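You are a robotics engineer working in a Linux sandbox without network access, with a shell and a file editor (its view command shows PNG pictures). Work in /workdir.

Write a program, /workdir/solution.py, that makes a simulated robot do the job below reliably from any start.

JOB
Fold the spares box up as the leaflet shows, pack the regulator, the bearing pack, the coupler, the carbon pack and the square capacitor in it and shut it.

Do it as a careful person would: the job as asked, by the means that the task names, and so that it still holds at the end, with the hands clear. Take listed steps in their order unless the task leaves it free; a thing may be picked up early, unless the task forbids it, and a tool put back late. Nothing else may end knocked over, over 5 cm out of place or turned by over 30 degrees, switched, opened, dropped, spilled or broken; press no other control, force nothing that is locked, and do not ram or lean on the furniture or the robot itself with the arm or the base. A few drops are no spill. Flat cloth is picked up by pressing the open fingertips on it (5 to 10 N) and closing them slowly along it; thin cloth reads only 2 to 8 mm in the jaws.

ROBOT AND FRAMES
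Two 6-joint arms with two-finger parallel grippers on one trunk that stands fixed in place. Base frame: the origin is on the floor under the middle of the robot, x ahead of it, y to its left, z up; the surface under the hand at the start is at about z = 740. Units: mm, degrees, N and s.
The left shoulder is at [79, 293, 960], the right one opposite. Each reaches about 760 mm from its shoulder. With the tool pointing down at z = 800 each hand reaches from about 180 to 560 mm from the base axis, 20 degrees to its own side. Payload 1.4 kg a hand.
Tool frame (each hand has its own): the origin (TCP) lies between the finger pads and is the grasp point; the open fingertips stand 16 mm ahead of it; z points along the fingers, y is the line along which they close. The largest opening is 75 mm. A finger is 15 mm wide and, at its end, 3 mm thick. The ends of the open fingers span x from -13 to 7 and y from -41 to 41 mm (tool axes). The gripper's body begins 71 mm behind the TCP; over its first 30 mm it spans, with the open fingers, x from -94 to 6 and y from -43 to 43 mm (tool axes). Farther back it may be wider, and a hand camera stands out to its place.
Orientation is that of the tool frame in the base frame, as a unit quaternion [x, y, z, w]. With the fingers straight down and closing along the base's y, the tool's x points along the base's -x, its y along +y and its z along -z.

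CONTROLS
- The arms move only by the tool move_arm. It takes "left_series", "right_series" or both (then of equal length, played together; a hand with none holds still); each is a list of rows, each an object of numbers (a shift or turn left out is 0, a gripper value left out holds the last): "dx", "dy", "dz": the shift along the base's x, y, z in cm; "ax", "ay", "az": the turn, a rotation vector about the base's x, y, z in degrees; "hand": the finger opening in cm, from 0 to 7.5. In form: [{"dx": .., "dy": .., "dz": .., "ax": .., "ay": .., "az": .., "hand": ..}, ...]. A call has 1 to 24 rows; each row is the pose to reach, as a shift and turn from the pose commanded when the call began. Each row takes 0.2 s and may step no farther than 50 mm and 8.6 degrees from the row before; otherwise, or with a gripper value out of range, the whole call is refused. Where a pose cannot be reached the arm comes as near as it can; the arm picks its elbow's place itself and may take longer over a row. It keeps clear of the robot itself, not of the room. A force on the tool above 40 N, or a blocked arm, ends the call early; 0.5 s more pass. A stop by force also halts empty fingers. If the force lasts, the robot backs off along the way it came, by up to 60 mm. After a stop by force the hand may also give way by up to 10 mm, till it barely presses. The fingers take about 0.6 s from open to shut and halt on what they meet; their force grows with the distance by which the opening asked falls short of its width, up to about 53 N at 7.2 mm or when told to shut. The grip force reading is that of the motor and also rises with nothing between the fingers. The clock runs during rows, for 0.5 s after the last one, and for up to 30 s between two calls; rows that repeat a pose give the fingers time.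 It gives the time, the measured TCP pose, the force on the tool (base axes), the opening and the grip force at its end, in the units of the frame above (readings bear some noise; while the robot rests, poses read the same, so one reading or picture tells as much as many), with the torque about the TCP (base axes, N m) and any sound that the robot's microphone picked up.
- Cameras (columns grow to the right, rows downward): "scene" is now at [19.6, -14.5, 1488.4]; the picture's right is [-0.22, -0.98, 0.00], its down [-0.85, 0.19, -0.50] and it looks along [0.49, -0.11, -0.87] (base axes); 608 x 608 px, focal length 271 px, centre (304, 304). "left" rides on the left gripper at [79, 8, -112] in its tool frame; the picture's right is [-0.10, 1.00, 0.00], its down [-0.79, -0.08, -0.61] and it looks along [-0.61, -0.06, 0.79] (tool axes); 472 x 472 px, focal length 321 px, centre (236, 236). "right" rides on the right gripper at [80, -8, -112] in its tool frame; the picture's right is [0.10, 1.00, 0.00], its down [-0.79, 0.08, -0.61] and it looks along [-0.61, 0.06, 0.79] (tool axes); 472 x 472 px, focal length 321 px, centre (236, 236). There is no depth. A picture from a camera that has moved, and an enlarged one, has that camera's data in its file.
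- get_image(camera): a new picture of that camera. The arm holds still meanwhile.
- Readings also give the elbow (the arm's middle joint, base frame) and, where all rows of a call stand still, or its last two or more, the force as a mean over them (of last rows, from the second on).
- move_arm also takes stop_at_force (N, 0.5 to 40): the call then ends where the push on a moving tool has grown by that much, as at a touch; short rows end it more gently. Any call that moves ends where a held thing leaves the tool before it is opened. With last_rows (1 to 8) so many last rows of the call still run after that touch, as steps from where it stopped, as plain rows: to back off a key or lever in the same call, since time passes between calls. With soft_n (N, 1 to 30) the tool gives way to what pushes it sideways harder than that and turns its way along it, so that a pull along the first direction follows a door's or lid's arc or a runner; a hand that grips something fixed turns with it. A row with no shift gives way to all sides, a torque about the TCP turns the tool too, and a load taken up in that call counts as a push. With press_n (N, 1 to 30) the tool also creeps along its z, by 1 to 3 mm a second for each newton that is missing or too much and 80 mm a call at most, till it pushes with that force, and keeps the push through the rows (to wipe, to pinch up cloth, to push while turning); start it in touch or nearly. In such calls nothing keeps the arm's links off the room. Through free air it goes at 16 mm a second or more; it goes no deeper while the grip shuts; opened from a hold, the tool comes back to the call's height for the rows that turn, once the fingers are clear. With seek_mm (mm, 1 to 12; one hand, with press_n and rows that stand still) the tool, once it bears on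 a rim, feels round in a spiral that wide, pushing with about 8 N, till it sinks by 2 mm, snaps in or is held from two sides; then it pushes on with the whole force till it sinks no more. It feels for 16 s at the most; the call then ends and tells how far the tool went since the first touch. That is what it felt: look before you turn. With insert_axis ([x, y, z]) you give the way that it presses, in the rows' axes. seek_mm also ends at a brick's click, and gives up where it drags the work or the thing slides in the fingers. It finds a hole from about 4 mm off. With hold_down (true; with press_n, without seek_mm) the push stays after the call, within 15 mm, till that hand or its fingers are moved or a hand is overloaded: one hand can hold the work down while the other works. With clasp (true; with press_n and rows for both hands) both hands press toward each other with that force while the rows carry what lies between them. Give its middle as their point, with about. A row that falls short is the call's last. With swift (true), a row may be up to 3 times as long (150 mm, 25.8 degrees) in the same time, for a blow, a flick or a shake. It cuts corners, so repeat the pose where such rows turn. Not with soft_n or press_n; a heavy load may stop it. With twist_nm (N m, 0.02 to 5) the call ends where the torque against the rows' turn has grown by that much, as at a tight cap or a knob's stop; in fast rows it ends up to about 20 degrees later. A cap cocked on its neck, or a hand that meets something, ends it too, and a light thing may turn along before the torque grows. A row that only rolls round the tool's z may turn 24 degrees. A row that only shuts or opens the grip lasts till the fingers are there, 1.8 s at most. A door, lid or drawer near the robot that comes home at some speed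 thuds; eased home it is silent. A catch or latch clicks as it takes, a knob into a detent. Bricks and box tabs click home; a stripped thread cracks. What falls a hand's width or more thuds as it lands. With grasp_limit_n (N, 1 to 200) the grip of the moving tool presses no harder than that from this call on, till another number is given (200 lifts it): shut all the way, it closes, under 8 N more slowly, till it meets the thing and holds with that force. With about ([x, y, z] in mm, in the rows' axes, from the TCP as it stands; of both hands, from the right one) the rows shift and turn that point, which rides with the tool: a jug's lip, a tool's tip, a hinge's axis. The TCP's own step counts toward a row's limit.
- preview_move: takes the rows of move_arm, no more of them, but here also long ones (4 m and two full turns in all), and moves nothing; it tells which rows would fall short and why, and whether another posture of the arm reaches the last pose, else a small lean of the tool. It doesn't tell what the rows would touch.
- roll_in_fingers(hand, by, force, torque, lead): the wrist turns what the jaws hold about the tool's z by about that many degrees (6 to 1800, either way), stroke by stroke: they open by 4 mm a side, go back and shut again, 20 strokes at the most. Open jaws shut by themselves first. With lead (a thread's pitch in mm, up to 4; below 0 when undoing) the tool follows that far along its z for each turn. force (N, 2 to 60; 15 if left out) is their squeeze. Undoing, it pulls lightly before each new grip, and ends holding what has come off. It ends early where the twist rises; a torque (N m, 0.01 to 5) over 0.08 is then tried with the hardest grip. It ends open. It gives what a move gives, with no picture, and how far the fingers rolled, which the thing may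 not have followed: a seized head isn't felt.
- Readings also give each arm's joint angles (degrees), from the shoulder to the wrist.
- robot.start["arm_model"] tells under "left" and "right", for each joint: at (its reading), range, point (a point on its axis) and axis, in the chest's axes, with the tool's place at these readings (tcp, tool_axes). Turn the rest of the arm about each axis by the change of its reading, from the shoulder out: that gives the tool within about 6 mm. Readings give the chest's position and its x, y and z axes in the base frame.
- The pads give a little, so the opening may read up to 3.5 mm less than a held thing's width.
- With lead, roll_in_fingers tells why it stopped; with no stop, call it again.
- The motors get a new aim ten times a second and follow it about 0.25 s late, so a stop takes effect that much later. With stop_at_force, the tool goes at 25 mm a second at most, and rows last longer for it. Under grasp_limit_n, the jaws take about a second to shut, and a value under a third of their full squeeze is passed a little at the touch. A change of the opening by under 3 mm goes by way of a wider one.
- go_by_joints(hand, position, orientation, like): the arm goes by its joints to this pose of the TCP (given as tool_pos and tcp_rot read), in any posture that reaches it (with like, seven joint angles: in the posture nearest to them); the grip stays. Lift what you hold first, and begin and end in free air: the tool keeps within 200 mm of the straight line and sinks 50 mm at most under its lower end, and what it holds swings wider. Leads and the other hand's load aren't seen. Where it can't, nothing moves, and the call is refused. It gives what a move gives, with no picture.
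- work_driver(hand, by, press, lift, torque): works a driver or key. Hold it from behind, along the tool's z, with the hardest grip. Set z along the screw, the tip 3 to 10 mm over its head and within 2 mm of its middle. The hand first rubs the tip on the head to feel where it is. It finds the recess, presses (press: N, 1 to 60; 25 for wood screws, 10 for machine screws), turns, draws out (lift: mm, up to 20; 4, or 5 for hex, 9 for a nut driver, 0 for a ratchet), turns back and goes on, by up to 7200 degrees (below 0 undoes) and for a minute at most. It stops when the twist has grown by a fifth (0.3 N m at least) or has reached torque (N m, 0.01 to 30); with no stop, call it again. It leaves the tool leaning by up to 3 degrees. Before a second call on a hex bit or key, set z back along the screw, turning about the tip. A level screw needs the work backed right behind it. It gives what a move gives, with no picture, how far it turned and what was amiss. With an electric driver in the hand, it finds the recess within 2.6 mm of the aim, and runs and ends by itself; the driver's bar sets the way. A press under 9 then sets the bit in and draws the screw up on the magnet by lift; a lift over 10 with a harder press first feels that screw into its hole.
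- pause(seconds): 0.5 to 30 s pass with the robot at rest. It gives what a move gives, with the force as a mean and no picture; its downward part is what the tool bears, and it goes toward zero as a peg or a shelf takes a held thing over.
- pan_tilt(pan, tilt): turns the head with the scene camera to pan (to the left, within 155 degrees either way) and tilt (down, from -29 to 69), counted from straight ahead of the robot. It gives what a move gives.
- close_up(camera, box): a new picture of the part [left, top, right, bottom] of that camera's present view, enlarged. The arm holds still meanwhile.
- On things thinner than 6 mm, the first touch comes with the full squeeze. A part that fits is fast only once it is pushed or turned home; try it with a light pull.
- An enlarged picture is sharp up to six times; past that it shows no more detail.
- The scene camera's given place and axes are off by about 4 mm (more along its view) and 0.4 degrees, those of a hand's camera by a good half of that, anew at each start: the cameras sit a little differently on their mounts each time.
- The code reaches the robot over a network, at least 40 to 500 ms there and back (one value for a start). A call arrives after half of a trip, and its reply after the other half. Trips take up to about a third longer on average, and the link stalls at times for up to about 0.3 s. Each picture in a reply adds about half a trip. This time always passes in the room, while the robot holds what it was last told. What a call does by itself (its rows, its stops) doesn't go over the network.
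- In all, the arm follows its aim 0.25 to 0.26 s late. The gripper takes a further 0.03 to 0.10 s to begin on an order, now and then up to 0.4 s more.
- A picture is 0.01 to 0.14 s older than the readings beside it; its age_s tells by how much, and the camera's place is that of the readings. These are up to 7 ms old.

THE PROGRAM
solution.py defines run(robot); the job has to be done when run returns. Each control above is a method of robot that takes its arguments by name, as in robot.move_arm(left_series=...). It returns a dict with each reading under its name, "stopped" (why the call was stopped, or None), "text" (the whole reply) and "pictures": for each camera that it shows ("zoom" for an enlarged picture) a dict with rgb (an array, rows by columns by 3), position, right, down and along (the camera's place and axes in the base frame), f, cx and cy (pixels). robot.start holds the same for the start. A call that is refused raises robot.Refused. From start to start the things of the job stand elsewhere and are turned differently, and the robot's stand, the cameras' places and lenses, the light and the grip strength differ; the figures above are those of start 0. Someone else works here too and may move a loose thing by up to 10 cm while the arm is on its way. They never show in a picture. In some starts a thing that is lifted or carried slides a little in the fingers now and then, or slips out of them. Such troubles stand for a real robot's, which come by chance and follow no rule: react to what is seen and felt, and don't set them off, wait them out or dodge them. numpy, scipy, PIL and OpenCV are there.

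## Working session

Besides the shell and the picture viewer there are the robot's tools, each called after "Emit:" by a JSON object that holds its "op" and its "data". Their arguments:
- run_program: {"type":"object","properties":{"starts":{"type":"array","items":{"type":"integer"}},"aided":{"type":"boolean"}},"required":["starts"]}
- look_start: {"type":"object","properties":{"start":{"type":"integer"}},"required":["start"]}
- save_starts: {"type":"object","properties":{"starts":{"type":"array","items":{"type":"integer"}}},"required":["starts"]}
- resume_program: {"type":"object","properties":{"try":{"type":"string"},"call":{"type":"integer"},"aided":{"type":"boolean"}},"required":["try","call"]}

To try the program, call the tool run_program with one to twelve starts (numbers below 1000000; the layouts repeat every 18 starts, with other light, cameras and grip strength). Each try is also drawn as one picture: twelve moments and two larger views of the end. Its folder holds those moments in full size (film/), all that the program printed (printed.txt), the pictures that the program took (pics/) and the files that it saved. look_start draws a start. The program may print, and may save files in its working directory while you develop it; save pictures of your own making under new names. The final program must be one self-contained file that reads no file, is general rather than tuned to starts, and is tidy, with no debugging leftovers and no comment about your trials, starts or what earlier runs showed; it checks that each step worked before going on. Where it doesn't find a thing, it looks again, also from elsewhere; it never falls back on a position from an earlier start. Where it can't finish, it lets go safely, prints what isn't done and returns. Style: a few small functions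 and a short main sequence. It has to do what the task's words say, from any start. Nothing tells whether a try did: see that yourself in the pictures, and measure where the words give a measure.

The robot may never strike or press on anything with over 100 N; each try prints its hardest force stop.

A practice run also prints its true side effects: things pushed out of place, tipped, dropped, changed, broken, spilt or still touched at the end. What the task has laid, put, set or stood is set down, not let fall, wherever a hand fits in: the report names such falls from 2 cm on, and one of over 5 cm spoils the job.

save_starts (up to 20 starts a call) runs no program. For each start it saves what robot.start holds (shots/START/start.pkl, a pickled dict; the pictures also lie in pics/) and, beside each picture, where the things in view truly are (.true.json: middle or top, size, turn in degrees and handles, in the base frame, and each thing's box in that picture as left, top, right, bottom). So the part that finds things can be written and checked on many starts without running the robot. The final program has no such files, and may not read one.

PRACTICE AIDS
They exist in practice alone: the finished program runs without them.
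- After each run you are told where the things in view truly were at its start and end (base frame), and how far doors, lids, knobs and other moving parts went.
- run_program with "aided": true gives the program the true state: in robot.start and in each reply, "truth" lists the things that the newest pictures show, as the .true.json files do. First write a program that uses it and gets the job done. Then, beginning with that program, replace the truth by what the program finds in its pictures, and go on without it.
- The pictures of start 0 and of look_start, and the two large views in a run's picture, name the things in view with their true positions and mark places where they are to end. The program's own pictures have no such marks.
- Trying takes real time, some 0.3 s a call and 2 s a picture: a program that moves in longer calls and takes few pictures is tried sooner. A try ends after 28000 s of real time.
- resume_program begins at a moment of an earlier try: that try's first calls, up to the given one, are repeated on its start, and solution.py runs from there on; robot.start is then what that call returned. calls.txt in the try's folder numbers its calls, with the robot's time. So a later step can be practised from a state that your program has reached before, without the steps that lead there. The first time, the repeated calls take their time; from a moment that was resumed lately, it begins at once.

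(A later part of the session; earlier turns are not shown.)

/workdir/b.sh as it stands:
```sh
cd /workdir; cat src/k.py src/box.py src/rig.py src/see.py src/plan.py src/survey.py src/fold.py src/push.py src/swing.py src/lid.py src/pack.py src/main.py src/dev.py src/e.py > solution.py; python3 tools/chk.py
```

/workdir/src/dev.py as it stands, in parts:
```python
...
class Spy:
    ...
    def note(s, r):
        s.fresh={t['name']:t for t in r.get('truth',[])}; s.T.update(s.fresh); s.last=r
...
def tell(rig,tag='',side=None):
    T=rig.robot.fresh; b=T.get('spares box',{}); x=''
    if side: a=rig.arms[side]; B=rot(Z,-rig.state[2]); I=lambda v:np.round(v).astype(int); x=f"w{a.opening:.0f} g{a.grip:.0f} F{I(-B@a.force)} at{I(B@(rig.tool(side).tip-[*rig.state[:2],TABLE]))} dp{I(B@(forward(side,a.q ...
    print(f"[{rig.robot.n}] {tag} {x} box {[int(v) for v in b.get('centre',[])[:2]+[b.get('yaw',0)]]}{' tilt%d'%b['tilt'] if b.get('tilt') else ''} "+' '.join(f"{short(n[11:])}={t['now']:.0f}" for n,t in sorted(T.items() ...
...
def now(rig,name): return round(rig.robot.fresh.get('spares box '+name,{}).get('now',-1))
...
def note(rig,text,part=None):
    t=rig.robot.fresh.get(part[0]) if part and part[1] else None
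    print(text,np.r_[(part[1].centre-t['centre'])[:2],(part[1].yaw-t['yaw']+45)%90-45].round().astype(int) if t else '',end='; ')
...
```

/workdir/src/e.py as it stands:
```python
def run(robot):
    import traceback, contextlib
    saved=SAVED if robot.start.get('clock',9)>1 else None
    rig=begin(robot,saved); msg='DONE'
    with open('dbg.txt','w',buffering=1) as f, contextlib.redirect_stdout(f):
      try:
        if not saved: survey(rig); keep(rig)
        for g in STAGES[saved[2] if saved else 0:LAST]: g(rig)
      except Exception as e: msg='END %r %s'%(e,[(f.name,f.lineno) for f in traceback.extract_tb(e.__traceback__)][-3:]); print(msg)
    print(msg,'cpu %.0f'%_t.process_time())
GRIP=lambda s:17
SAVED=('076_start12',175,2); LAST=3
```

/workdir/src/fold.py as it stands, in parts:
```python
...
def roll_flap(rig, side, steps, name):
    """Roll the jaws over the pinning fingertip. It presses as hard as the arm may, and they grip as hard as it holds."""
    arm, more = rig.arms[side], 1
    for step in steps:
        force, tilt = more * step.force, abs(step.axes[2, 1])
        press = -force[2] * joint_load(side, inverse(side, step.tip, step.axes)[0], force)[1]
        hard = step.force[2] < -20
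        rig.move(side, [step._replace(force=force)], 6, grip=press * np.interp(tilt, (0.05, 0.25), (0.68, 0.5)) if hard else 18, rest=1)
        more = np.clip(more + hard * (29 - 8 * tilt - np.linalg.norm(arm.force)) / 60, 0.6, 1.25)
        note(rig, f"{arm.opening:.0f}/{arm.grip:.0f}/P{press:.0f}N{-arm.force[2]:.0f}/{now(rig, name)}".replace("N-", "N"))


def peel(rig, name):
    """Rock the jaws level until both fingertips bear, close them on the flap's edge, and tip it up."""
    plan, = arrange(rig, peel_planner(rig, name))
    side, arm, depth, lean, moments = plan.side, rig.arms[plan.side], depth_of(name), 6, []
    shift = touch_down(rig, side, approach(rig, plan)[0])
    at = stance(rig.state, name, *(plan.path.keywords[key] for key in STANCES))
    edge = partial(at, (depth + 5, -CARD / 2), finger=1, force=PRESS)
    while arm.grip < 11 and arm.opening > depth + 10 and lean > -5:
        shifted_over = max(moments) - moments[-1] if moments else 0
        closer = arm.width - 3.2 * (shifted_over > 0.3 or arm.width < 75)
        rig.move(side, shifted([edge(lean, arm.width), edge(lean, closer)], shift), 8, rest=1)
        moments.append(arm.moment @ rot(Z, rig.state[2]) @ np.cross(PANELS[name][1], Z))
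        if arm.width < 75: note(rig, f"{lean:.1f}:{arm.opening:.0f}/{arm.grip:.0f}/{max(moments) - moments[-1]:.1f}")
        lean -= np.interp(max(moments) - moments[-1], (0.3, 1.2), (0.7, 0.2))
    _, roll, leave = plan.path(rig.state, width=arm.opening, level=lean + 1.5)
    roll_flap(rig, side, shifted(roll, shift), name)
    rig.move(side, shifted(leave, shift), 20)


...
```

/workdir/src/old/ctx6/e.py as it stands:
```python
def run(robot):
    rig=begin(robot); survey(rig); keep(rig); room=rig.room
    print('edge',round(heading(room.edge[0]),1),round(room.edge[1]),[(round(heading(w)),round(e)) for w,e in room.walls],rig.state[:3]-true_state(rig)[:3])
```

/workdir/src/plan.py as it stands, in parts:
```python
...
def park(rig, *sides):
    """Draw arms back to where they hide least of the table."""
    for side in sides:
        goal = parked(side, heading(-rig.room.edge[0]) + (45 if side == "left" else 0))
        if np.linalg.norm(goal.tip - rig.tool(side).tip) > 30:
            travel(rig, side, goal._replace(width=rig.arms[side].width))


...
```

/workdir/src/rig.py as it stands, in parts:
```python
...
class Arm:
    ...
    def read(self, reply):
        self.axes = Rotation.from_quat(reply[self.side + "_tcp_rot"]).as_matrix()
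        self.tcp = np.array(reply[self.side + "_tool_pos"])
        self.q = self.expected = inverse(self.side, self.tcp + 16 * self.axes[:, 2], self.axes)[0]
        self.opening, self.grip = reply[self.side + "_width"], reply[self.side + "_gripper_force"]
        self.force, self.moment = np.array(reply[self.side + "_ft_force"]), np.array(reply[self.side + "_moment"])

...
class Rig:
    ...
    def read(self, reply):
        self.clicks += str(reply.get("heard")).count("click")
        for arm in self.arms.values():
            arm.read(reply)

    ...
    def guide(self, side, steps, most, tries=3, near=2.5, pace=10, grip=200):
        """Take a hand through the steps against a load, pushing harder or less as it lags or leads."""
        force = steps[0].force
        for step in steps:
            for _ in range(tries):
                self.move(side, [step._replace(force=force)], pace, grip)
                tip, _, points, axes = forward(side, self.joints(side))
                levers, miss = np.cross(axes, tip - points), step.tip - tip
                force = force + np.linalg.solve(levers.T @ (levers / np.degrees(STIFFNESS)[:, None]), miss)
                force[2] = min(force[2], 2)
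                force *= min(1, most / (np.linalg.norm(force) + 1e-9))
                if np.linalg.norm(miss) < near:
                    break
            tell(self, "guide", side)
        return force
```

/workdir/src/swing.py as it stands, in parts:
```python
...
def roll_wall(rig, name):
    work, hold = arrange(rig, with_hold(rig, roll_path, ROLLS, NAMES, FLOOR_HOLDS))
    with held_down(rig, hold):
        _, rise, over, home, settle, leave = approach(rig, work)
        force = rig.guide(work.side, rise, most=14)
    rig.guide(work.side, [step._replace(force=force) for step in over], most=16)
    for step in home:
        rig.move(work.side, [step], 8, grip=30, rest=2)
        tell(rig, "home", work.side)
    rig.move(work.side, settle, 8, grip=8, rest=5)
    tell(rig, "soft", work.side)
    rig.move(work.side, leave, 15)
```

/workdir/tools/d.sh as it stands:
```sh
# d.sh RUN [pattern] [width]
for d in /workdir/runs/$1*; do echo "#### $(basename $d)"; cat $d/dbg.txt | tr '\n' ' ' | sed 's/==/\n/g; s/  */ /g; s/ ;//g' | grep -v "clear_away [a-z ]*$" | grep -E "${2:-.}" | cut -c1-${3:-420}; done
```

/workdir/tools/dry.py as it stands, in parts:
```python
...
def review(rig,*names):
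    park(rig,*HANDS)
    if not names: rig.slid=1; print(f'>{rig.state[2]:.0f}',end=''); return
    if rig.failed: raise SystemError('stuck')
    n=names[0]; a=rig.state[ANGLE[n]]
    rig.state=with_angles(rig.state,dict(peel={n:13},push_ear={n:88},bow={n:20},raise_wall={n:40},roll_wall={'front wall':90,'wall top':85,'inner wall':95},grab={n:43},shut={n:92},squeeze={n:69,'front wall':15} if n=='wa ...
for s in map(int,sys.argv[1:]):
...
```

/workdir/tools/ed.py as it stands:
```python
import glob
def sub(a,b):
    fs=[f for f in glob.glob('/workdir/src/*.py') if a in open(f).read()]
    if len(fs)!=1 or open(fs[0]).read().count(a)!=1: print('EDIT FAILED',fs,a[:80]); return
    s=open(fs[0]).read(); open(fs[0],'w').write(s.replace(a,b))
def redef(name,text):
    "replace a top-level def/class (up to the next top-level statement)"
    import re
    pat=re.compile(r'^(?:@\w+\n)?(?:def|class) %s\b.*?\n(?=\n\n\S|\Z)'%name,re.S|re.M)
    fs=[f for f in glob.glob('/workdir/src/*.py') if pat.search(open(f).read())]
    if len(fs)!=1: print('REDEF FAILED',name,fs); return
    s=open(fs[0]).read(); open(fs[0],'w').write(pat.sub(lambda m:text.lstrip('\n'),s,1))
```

Emit:
{"op": "resume_program", "data": {"try": "076_start12", "call": 175, "aided": true}}

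```text
start 12: the program ran to its end; ended at 474 s after 69 calls; force stops 0; side effects: none; picture: runs/078_start12/film.png
truly, at the start (base frame, mm): spares box middle [421.0, -156.0, 741.0], turned 153.0 degrees; regulator middle [669.0, -109.0, 756.0], turned -48.0 degrees; spares box inside top [420.0, -157.0, 743.0], turned 153.0 degrees; bearing pack middle [592.0, 174.0, 749.0], turned 11.0 degrees; coupler middle [712.0, -67.0, 750.0], turned 134.0 degrees; carbon pack middle [556.0, 54.0, 750.0], turned 9.0 degrees; square capacitor middle [629.0, 18.0, 757.0], turned -178.0 degrees; spares box back wall middle [373.0, -250.0, 741.0], turned to -0.0 degrees (shut 90.0, open 0.0); spares box left back ear middle [476.0, -302.0, 741.0], turned to 0.0 degrees (shut 90.0, open 0.0); spares box lid middle [327.0, -339.0, 741.0], turned to 0.0 degrees (shut 90.0, open 0.0); spares box right back ear middle [270.0, -197.0, 741.0], turned to 0.0 degrees (shut 90.0, open 0.0); spares box left side middle [524.0, -209.0, 741.0], turned to 0.0 degrees (shut 90.0, open 0.0); spares box right side middle [318.0, -103.0, 741.0], turned to 0.0 degrees (shut 90.0, open 0.0); spares box left lid wing middle [419.0, -390.0, 741.0], turned to 0.0 degrees (shut 90.0, open 0.0); spares box right lid wing middle [232.0, -294.0, 741.0], turned to 0.0 degrees (shut 90.0, open 0.0); spares box front wall middle [469.0, -62.0, 741.0], turned to -0.0 degrees (shut 90.0, open 0.0)
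truly, at the end (base frame, mm): spares box middle [415.0, -150.0, 741.0], turned 153.0 degrees; regulator middle [669.0, -109.0, 756.0], turned -48.0 degrees; spares box inside top [414.0, -152.0, 743.0], turned 153.0 degrees; bearing pack middle [592.0, 174.0, 749.0], turned 11.0 degrees; coupler middle [712.0, -67.0, 750.0], turned 134.0 degrees; carbon pack middle [560.0, 99.0, 750.0], turned -8.0 degrees; square capacitor middle [629.0, 18.0, 757.0], turned -178.0 degrees; spares box lid flap middle [278.0, -420.0, 742.0], turned to 0.0 degrees (shut 90.0, open 0.0); yellow pole coil middle [207.0, -580.0, 755.0], turned -140.0 degrees; spares box lid middle [322.0, -334.0, 742.0], turned to -0.1 degrees (shut 90.0, open 0.0); spares box right lid wing middle [226.0, -289.0, 742.0], turned to 0.0 degrees (shut 90.0, open 0.0); blue pole coil middle [152.0, -635.0, 755.0], turned -129.0 degrees; red pole coil middle [270.0, -643.0, 755.0], turned -144.0 degrees; spares box left lid wing middle [414.0, -385.0, 742.0], turned to 0.0 degrees (shut 90.0, open 0.0); red pole coil middle [214.0, -698.0, 755.0], turned -127.0 degrees; spares box right back ear middle [281.0, -200.0, 765.0], turned to -7.2 degrees (shut 90.0, open 0.0)
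truly, parts that move: spares box back wall turns from 90 (shut) to 0 (open) degrees: -0 at the start, -0 to 0.2 on the way, 0.1 at the end; spares box left back ear turns from 90 (shut) to 0 (open) degrees: 0 at the start, -8.1 to 0.3 on the way, 0 at the end; spares box lid turns from 90 (shut) to 0 (open) degrees: 0 at the start, -0.2 to 0 on the way, -0.1 at the end; spares box right back ear turns from 90 (shut) to 0 (open) degrees: 0 at the start, -7.2 to 0 on the way, -7.2 at the end; spares box left side turns from 90 (shut) to 0 (open) degrees: 0 at the start, 0 to 138.5 on the way, 82.2 at the end; spares box right side turns from 90 (shut) to 0 (open) degrees: 0 at the start, 0 to 85.5 on the way, 85.2 at the end; spares box left lid wing turns from 90 (shut) to 0 (open) degrees: 0 at the start, 0 to 0 on the way, 0 at the end; spares box right lid wing turns from 90 (shut) to 0 (open) degrees: 0 at the start, 0 to 0 on the way, 0 at the end
DONE cpu 2
```

```bash
cd /workdir; sh tools/d.sh 078
```

```text
#### 078_start12
 
 [175] squeeze left side plan r9 pe=146 al=50 fl=180 sk=6 75/0/P10N15/21 75/0/P23N26/21 68/13/P24N22/22 67/16/P28N27/22 66/16/P29N27/28 64/15/P29N28/36 62/10/P27N26/43 58/8/P25N23/51 50/7/P24N21/56 49/2/P22N20/62 46/4/P22N19/68 45/0/P21N17/74 [198] RESULT box [415, -150, 153] rbe=-7 
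 [198] squeeze left side plan r20 pe=146 al=0 fl=180 sk=0 75/0/P10N14/42 75/0/P16N20/42 58/2/P16N16/60 58/1/P18N21/60 57/0/P18N18/64 54/0/P18N17/73 51/0/P18N18/81 46/0/P18N17/91 43/0/P18N18/98 38/0/P18N18/107 34/0/P18N20/114 27/0/P18N23/124 [221] RESULT box [416, -151, 153] 
 [221] squeeze left side plan r20 pe=146 al=0 fl=180 sk=0 75/0/P10N13/72 75/0/P16N15/80 70/0/P16N20/85 68/0/P18N18/88 65/0/P18N17/94 60/0/P18N17/101 55/0/P18N17/108 49/0/P18N21/116 44/0/P18N22/122 40/0/P18N22/128 35/0/P18N19/134 30/4/P18N12/138 [244] RESULT box [415, -150, 153] 
```

```bash
cd /workdir; sed -i 's/(0.05, 0.25), (0.68, 0.5))/(0.05, 0.25), (0.65, 0.46))/' src/fold.py; sed -i 's/^SAVED.*/SAVED=None; LAST=9/' src/e.py; sh b.sh; sed -i "s/squeeze={n:69,'front wall':15} if n=='wall top' else/snap={n:69,'front wall':15},squeeze=/; s/^    n=names\[0\]; a=/    n=names[0]; rig.way='snap' if n=='wall top' and rig.way=='raise_wall' else rig.way; a=/" tools/dry.py; export OMP_NUM_THREADS=1; (timeout 560 python3 tools/dry.py 1 2 3 4 5 6 7 8 > /tmp/d1 2>&1 &) ; timeout 560 python3 tools/dry.py 9 10 11 13 14 15 16 17 > /tmp/d2 2>&1; cat /tmp/d1 /tmp/d2 | cut -c1-330
```

```text
## 1 >225>165!!guide l free-10 slack64 !!roll_wall l free-43 slack63 !!roll_wall l free-40 slack63 !!roll_wall l free-37 slack63 !!roll_wall l free-34 slack63 !!roll_wall l free-34 slack63 !!roll_wall l free-8 slack63 !!roll_wall l free-18 slack63 !!roll_wall l free-12 slack45 >155>205>195pack:r l7l20@43[32, -20, 0] pack:c l9l20
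## 2 clear:c r20r16@30 clear:bp r17r20@30 >145>215>145>185>175>185>215>245>205pack:sc r13r20@43[32, 0, 10] >185cpu 39 sim 1292
## 3 clear:c l20l20@12 clear:r r20r20@30 >145>125push_:rbe r9l1 >135>175bow:fw l2 >155>125>115>75>65>25>35>35>65>115>135pack:cp r-9r20@55[-24, 20, 10] >155cpu 88 sim 1376
## 4 clear:bp l20l12@30 clear:cp r20r16@36 clear:sc l20l20@22 clear:r l20l20@12 clear:r l20l20@12 >145>145>155>215>195>145>175>205>245>235pack:c l2l12@36 pack:cp r11r20@36[-16, -20, 0] >185cpu 93 sim 1378
## 5 clear:bp r20r10@30 clear:r l20l20@12 clear:cp l20l20@30 >125>115>35>25>5!!roll_wall r free-26 slack41 !!roll_wall r free-24 slack41 !!roll_wall r free-22 slack41 !!roll_wall r free-20 slack40 !!roll_wall r free-20 slack40 !!roll_wall r free-8 slack39 >15>-25>-5>-5>15pack:sc l10l20@43[32, 20, 10] >15cpu 79 sim 1309
## 6 clear:r l13l12@22[0, -20, 10] clear:sc r18r7@22 clear:cp l15l20@22 clear:bp r19r20@22 >135>115>95>45>35>15!!roll_wall r free-38 slack57 !!roll_wall r free-34 slack57 !!roll_wall r free-31 slack57 !!roll_wall r free-29 slack57 !!roll_wall r free-29 slack57 !!roll_wall r free-12 slack58 >25>5>-15>35>25>35>25>15>25pack:r l8l20
## 7 clear:cp r20r15@30 clear:sc r20r9@30 clear:c r20r16@36 clear:bp l12l19@30[32, 0, 10] ## 9 clear:c l13l20@22[0, 20, 10] clear:bp l16l20@30 >155>135>125push_:rbe r9l3 >135>145>135>175>205>195pack:r r16r20@43 pack:cp l-4l20@55[-40, 20, 10] pack:sc l8l20@36[-40, 0, 10] >175cpu 67 sim 1348
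## 10 clear:cp r20r16@36 clear:sc l20l20@12 clear:r l20l10@36 clear:c l20l10@36 >145>105>95>35>35>15>15>15>-5>-25>-5>-5>5pack:r l2l8@36 pack:bp l4l20@48[0, 0, 5] pack:sc l15l10@12 >-5cpu 148 sim 1437
## 11 clear:r r17r20@30 clear:cp r20r19@36 >145>125>155>165>145>195>185>185pack:c l12l20@52[0, 0, 10] pack:cp r1r5@36 cpu 70 sim 1249
## 13 clear:sc r20r20@30 clear:cp l20l15@36 clear:r l20l13@30 >135>85>105>65>45>25>25>15>-5>25>25>15>25pack:bp r8r20@36[-16, 20, 10] pack:c r10r20@52[0, 0, 10] >15cpu 220 sim 1382
## 14 clear:sc r20r20@30 clear:bp l20l18@30 clear:r r20r16@36 
```

```bash
cd /workdir; cat > /tmp/e1.py <<'EOF'
exec(open('/workdir/tools/ed.py').read())
sub('''        force = rig.guide(work.side, rise, most=14)
''','''        force = rig.guide(work.side, rise, most=14)
    park(rig, hold.side)
''')
sub('''            tell(self, "guide", side)
''','''        tell(self, "guide", side)
''')
sub('''note(rig, f"{arm.opening:.0f}/{arm.grip:.0f}/P{press:.0f}N{-arm.force[2]:.0f}/{now(rig, name)}".replace("N-", "N"))''','''note(rig, f"{arm.opening:.0f}/{now(rig, name)}")''')
sub('''        if arm.width < 75: note(rig, f"{lean:.1f}:{arm.opening:.0f}/{arm.grip:.0f}/{max(moments) - moments[-1]:.1f}")
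''','')
EOF
python3 /tmp/e1.py; sh b.sh
```

```text
(no output)
```

Emit:
{"op": "run_program", "data": {"starts": [12,5,1,2], "aided": true}}

```text
start 12: the program ran to its end; ended at 1983 s after 920 calls; force stops 2, the hardest at 40 N; side effects: none; picture: runs/079_start12/film.png
truly, at the start (base frame, mm): spares box middle [421.0, -156.0, 741.0], turned 153.0 degrees; regulator middle [669.0, -109.0, 756.0], turned -48.0 degrees; spares box inside top [420.0, -157.0, 743.0], turned 153.0 degrees; bearing pack middle [592.0, 174.0, 749.0], turned 11.0 degrees; coupler middle [712.0, -67.0, 750.0], turned 134.0 degrees; carbon pack middle [556.0, 54.0, 750.0], turned 9.0 degrees; square capacitor middle [629.0, 18.0, 757.0], turned -178.0 degrees; spares box back wall middle [373.0, -250.0, 741.0], turned to -0.0 degrees (shut 90.0, open 0.0); spares box left back ear middle [476.0, -302.0, 741.0], turned to 0.0 degrees (shut 90.0, open 0.0); spares box lid middle [327.0, -339.0, 741.0], turned to 0.0 degrees (shut 90.0, open 0.0); spares box right back ear middle [270.0, -197.0, 741.0], turned to 0.0 degrees (shut 90.0, open 0.0); spares box left side middle [524.0, -209.0, 741.0], turned to 0.0 degrees (shut 90.0, open 0.0); spares box right side middle [318.0, -103.0, 741.0], turned to 0.0 degrees (shut 90.0, open 0.0); spares box left lid wing middle [419.0, -390.0, 741.0], turned to 0.0 degrees (shut 90.0, open 0.0); spares box right lid wing middle [232.0, -294.0, 741.0], turned to 0.0 degrees (shut 90.0, open 0.0); spares box front wall middle [469.0, -62.0, 741.0], turned to -0.0 degrees (shut 90.0, open 0.0)
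truly, at the end (base frame, mm): spares box middle [424.0, -96.0, 741.0], turned -138.0 degrees; regulator middle [669.0, -109.0, 756.0], turned -48.0 degrees; spares box inside top [425.0, -97.0, 743.0], turned -138.0 degrees; bearing pack middle [592.0, 174.0, 749.0], turned 11.0 degrees; coupler middle [712.0, -67.0, 750.0], turned 134.0 degrees; carbon pack middle [552.0, 97.0, 750.0], turned -9.0 degrees; square capacitor middle [629.0, 18.0, 757.0], turned -178.0 degrees; yellow pole coil middle [207.0, -580.0, 755.0], turned -140.0 degrees; blue pole coil middle [152.0, -635.0, 755.0], turned -129.0 degrees; red pole coil middle [270.0, -643.0, 755.0], turned -144.0 degrees; red pole coil middle [214.0, -698.0, 755.0], turned -127.0 degrees; spares box right lid wing middle [478.0, -314.0, 793.0], turned to 1.0 degrees (shut 90.0, open 0.0)
truly, parts that move: spares box back wall turns from 90 (shut) to 0 (open) degrees: -0 at the start, -1.7 to 66.6 on the way, 24.6 at the end; spares box left back ear turns from 90 (shut) to 0 (open) degrees: 0 at the start, -10.2 to 148.8 on the way, 82.4 at the end; spares box lid turns from 90 (shut) to 0 (open) degrees: 0 at the start, -2.5 to 0.7 on the way, -1.4 at the end; spares box right back ear turns from 90 (shut) to 0 (open) degrees: 0 at the start, -14.2 to 168.7 on the way, 93 at the end; spares box left side turns from 90 (shut) to 0 (open) degrees: 0 at the start, 0 to 139.5 on the way, 89.3 at the end; spares box right side turns from 90 (shut) to 0 (open) degrees: 0 at the start, 0 to 141.4 on the way, 90.4 at the end; spares box left lid wing turns from 90 (shut) to 0 (open) degrees: 0 at the start, -1.4 to 0.6 on the way, -0.5 at the end; spares box right lid wing turns from 90 (shut) to 0 (open) degrees: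 0 at the start, 0 to 6.9 on the way, 1 at the end
END Trouble('the right lid wing does not stay folded') [('run', 1747), ('fold_lid', 1641), ('fold', 1574)] cpu 91

start 5: the program ran to its end; ended at 1334 s after 527 calls; force stops 0; side effects: none; picture: runs/079_start5/film.png
truly, at the start (base frame, mm): spares box middle [293.0, -178.0, 741.0], turned 105.0 degrees; regulator middle [404.0, 62.0, 756.0], turned 53.0 degrees; spares box inside top [291.0, -178.0, 743.0], turned 105.0 degrees; bearing pack middle [528.0, -106.0, 749.0], turned 90.0 degrees; coupler middle [483.0, 199.0, 750.0], turned -28.0 degrees; carbon pack middle [524.0, 20.0, 750.0], turned -108.0 degrees; square capacitor middle [629.0, 114.0, 757.0], turned 180.0 degrees; spares box front wall middle [395.0, -151.0, 741.0], turned to -0.0 degrees (shut 90.0, open 0.0); spares box wall top middle [422.0, -144.0, 741.0], turned to -0.0 degrees (shut 90.0, open 0.0); spares box inner wall middle [448.0, -137.0, 741.0], turned to 0.0 degrees (shut 90.0, open 0.0); spares box right front ear middle [368.0, -39.0, 741.0], turned to -0.0 degrees (shut 90.0, open 0.0); spares box left front ear middle [426.0, -263.0, 741.0], turned to -0.0 degrees (shut 90.0, open 0.0); spares box right side middle [264.0, -66.0, 741.0], turned to 0.0 degrees (shut 90.0, open 0.0); spares box left side middle [322.0, -290.0, 741.0], turned to 0.0 degrees (shut 90.0, open 0.0); spares box back wall middle [191.0, -205.0, 741.0], turned to -0.0 degrees (shut 90.0, open 0.0); spares box left back ear middle [220.0, -316.0, 741.0], turned to 0.0 degrees (shut 90.0, open 0.0)
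truly, at the end (base frame, mm): spares box middle [338.0, -65.0, 741.0], turned 176.0 degrees; regulator middle [525.0, 131.0, 756.0], turned -77.0 degrees; spares box inside top [338.0, -66.0, 743.0], turned 176.0 degrees; bearing pack middle [635.0, -153.0, 749.0], turned 105.0 degrees; coupler middle [483.0, 199.0, 750.0], turned -28.0 degrees; carbon pack middle [589.0, 65.0, 750.0], turned -123.0 degrees; square capacitor middle [629.0, 114.0, 757.0], turned 180.0 degrees; spares box inner wall middle [349.0, 72.0, 780.0], turned to 3.9 degrees (shut 90.0, open 0.0); yellow pole coil middle [101.0, -545.0, 755.0], turned -140.0 degrees; red pole coil middle [164.0, -607.0, 755.0], turned -144.0 degrees; spares box lid flap middle [315.0, -366.0, 742.0], turned to 0.1 degrees (shut 90.0, open 0.0); spares box wall top middle [348.0, 65.0, 754.0], turned to 60.6 degrees (shut 90.0, open 0.0); spares box right lid wing middle [217.0, -265.0, 742.0], turned to 0.4 degrees (shut 90.0, open 0.0); spares box right front ear middle [277.0, 19.0, 771.0], turned to 89.4 degrees (shut 90.0, open 0.0); blue pole coil middle [46.0, -600.0, 755.0], turned -129.0 degrees; yellow pole coil middle [226.0, -669.0, 755.0], turned -135.0 degrees
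truly, parts that move: spares box front wall turns from 90 (shut) to 0 (open) degrees: -0 at the start, -1 to 60.3 on the way, 10.5 at the end; spares box wall top turns from 90 (shut) to 0 (open) degrees: -0 at the start, -1.4 to 104.5 on the way, 60.6 at the end; spares box inner wall turns from 90 (shut) to 0 (open) degrees: 0 at the start, -1.4 to 15 on the way, 3.9 at the end; spares box right front ear turns from 90 (shut) to 0 (open) degrees: -0 at the start, -11.1 to 161.2 on the way, 89.4 at the end; spares box left front ear turns from 90 (shut) to 0 (open) degrees: -0 at the start, -12.6 to 154.3 on the way, 86.7 at the end; spares box right side turns from 90 (shut) to 0 (open) degrees: 0 at the start, 0 to 139.8 on the way, 79.3 at the end; spares box left side turns from 90 (shut) to 0 (open) degrees: 0 at the start, 0 to 140.6 on the way, 84 at the end; spares box back wall turns from 90 (shut) to 0 (open) degrees: -0 at the start, -2.5 to 0.5 on the way, 0 at the end
END Trouble('the front wall does not stay folded') [('run', 1747), ('fold_front', 1634), ('fold', 1574)] cpu 94

start 1: the program ran to its end; ended at 705 s after 356 calls; force stops 1, the hardest at 40 N; side effects: none; picture: runs/079_start1/film.png
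truly, at the start (base frame, mm): spares box middle [404.0, 148.0, 741.0], turned -156.0 degrees; regulator middle [249.0, 387.0, 756.0], turned 84.0 degrees; spares box inside top [404.0, 147.0, 743.0], turned -156.0 degrees; bearing pack middle [390.0, 407.0, 749.0], turned 67.0 degrees; carbon pack middle [457.0, 584.0, 750.0], turned -24.0 degrees; square capacitor middle [427.0, 492.0, 757.0], turned -147.0 degrees; spares box inner wall middle [338.0, 294.0, 741.0], turned to 0.0 degrees (shut 90.0, open 0.0); spares box wall top middle [349.0, 270.0, 741.0], turned to -0.0 degrees (shut 90.0, open 0.0); spares box right back ear middle [342.0, 5.0, 741.0], turned to 0.0 degrees (shut 90.0, open 0.0); spares box right side middle [298.0, 101.0, 741.0], turned to 0.0 degrees (shut 90.0, open 0.0); spares box front wall middle [360.0, 245.0, 741.0], turned to -0.0 degrees (shut 90.0, open 0.0); spares box left front ear middle [465.0, 293.0, 741.0], turned to -0.0 degrees (shut 90.0, open 0.0); spares box right front ear middle [254.0, 199.0, 741.0], turned to -0.0 degrees (shut 90.0, open 0.0); spares box right lid wing middle [393.0, -86.0, 741.0], turned to 0.0 degrees (shut 90.0, open 0.0); spares box back wall middle [447.0, 52.0, 741.0], turned to -0.0 degrees (shut 90.0, open 0.0); spares box lid middle [488.0, -40.0, 741.0], turned to 0.0 degrees (shut 90.0, open 0.0)
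truly, at the end (base frame, mm): spares box middle [374.0, 109.0, 741.0], turned -150.0 degrees; regulator middle [249.0, 387.0, 756.0], turned 84.0 degrees; spares box inside top [375.0, 108.0, 743.0], turned -150.0 degrees; bearing pack middle [390.0, 407.0, 749.0], turned 67.0 degrees; coupler middle [367.0, 589.0, 750.0], turned -158.0 degrees; carbon pack middle [457.0, 584.0, 750.0], turned -24.0 degrees; square capacitor middle [427.0, 492.0, 757.0], turned -147.0 degrees; spares box right lid wing middle [387.0, -125.0, 742.0], turned to 0.2 degrees (shut 90.0, open 0.0); yellow pole coil middle [507.0, -264.0, 755.0], turned -95.0 degrees; blue pole coil middle [507.0, -342.0, 755.0], turned -84.0 degrees; spares box right back ear middle [344.0, -29.0, 765.0], turned to 0.7 degrees (shut 90.0, open 0.0); spares box inner wall middle [294.0, 248.0, 743.0], turned to -0.1 degrees (shut 90.0, open 0.0)
truly, parts that move: spares box inner wall turns from 90 (shut) to 0 (open) degrees: 0 at the start, -0.1 to 0 on the way, -0.1 at the end; spares box wall top turns from 90 (shut) to 0 (open) degrees: -0 at the start, -0.1 to -0 on the way, -0.1 at the end; spares box right back ear turns from 90 (shut) to 0 (open) degrees: 0 at the start, -12.7 to 0.9 on the way, 0.7 at the end; spares box right side turns from 90 (shut) to 0 (open) degrees: 0 at the start, 0 to 140.6 on the way, 82.4 at the end; spares box front wall turns from 90 (shut) to 0 (open) degrees: -0 at the start, -0 to 0.9 on the way, 0.8 at the end; spares box left front ear turns from 90 (shut) to 0 (open) degrees: -0 at the start, -0 to 0.1 on the way, 0.1 at the end; spares box right front ear turns from 90 (shut) to 0 (open) degrees: -0 at the start, -12.7 to 0.9 on the way, 0.6 at the end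; spares box right lid wing turns from 90 (shut) to 0 (open) degrees: 0 at the start, 0 to 0.2 on the way, 0.2 at the end
END Trouble('the left side does not stay folded') [('run', 1747), ('fold_sides', 1616), ('fold', 1574)] cpu 23

start 2: the program ran to its end; ended at 2523 s after 1037 calls; force stops 0; side effects: none; picture: runs/079_start2/film.png
truly, at the start (base frame, mm): spares box middle [343.0, -84.0, 741.0], turned 141.0 degrees; regulator middle [463.0, 138.0, 756.0], turned 114.0 degrees; spares box inside top [342.0, -85.0, 743.0], turned 141.0 degrees; bearing pack middle [611.0, -112.0, 749.0], turned -46.0 degrees; coupler middle [500.0, -18.0, 753.0], turned 96.0 degrees; carbon pack middle [565.0, 58.0, 750.0], turned 173.0 degrees; square capacitor middle [655.0, -41.0, 757.0], turned -104.0 degrees; spares box right front ear middle [321.0, 72.0, 741.0], turned to -0.0 degrees (shut 90.0, open 0.0); spares box right side middle [253.0, -11.0, 741.0], turned to -0.0 degrees (shut 90.0, open 0.0); spares box wall top middle [427.0, 20.0, 741.0], turned to 0.0 degrees (shut 90.0, open 0.0); spares box front wall middle [410.0, -1.0, 741.0], turned to -0.0 degrees (shut 90.0, open 0.0); spares box inner wall middle [444.0, 41.0, 741.0], turned to 0.0 degrees (shut 90.0, open 0.0); spares box back wall middle [277.0, -166.0, 741.0], turned to -0.0 degrees (shut 90.0, open 0.0); spares box left back ear middle [368.0, -238.0, 741.0], turned to 0.0 degrees (shut 90.0, open 0.0); spares box lid middle [214.0, -245.0, 741.0], turned to 0.0 degrees (shut 90.0, open 0.0); spares box right back ear middle [188.0, -94.0, 741.0], turned to 0.0 degrees (shut 90.0, open 0.0)
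truly, at the end (base frame, mm): spares box middle [399.0, -181.0, 741.0], turned 14.0 degrees; regulator middle [345.0, -154.0, 759.0], turned 104.0 degrees; spares box inside top [399.0, -180.0, 743.0], turned 14.0 degrees; bearing pack middle [363.0, -238.0, 752.0], turned 15.0 degrees; coupler middle [384.0, -191.0, 753.0], turned 104.0 degrees; carbon pack middle [443.0, -206.0, 753.0], turned 13.0 degrees; square capacitor middle [427.0, -128.0, 760.0], turned -76.0 degrees; spares box lid flap middle [361.0, -31.0, 933.0], turned to 65.6 degrees (shut 90.0, open 0.0); spares box left front ear middle [358.0, -273.0, 766.0], turned to 89.8 degrees (shut 90.0, open 0.0); leaflet middle [524.0, -468.0, 873.0], turned -123.0 degrees; yellow pole coil middle [66.0, -580.0, 755.0], turned -140.0 degrees; spares box wall top middle [419.0, -258.0, 790.0], turned to 81.3 degrees (shut 90.0, open 0.0); red pole coil middle [128.0, -643.0, 755.0], turned -144.0 degrees; spares box left side middle [310.0, -204.0, 766.0], turned to 88.7 degrees (shut 90.0, open 0.0); spares box front wall middle [419.0, -261.0, 766.0], turned to 89.5 degrees (shut 90.0, open 0.0); spares box inner wall middle [418.0, -254.0, 767.0], turned to 97.8 degrees (shut 90.0, open 0.0)
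truly, parts that move: spares box right front ear turns from 90 (shut) to 0 (open) degrees: -0 at the start, -7.3 to 155.8 on the way, 89.7 at the end; spares box right side turns from 90 (shut) to 0 (open) degrees: -0 at the start, -0 to 138.1 on the way, 88.7 at the end; spares box wall top turns from 90 (shut) to 0 (open) degrees: 0 at the start, -0.1 to 126.7 on the way, 81.3 at the end; spares box front wall turns from 90 (shut) to 0 (open) degrees: -0 at the start, -0.1 to 90.6 on the way, 89.5 at the end; spares box inner wall turns from 90 (shut) to 0 (open) degrees: 0 at the start, 0 to 109.4 on the way, 97.8 at the end; spares box back wall turns from 90 (shut) to 0 (open) degrees: -0 at the start, -1.6 to 90.5 on the way, 65.6 at the end; spares box left back ear turns from 90 (shut) to 0 (open) degrees: 0 at the start, -12.2 to 153.2 on the way, 88.7 at the end; spares box lid turns from 90 (shut) to 0 (open) degrees: 0 at the start, -2.9 to 46 on the way, 28.8 at the end
END Trouble('the lid does not stay folded') [('run', 1747), ('shut_lid', 1655), ('fold', 1574)] cpu 117
```

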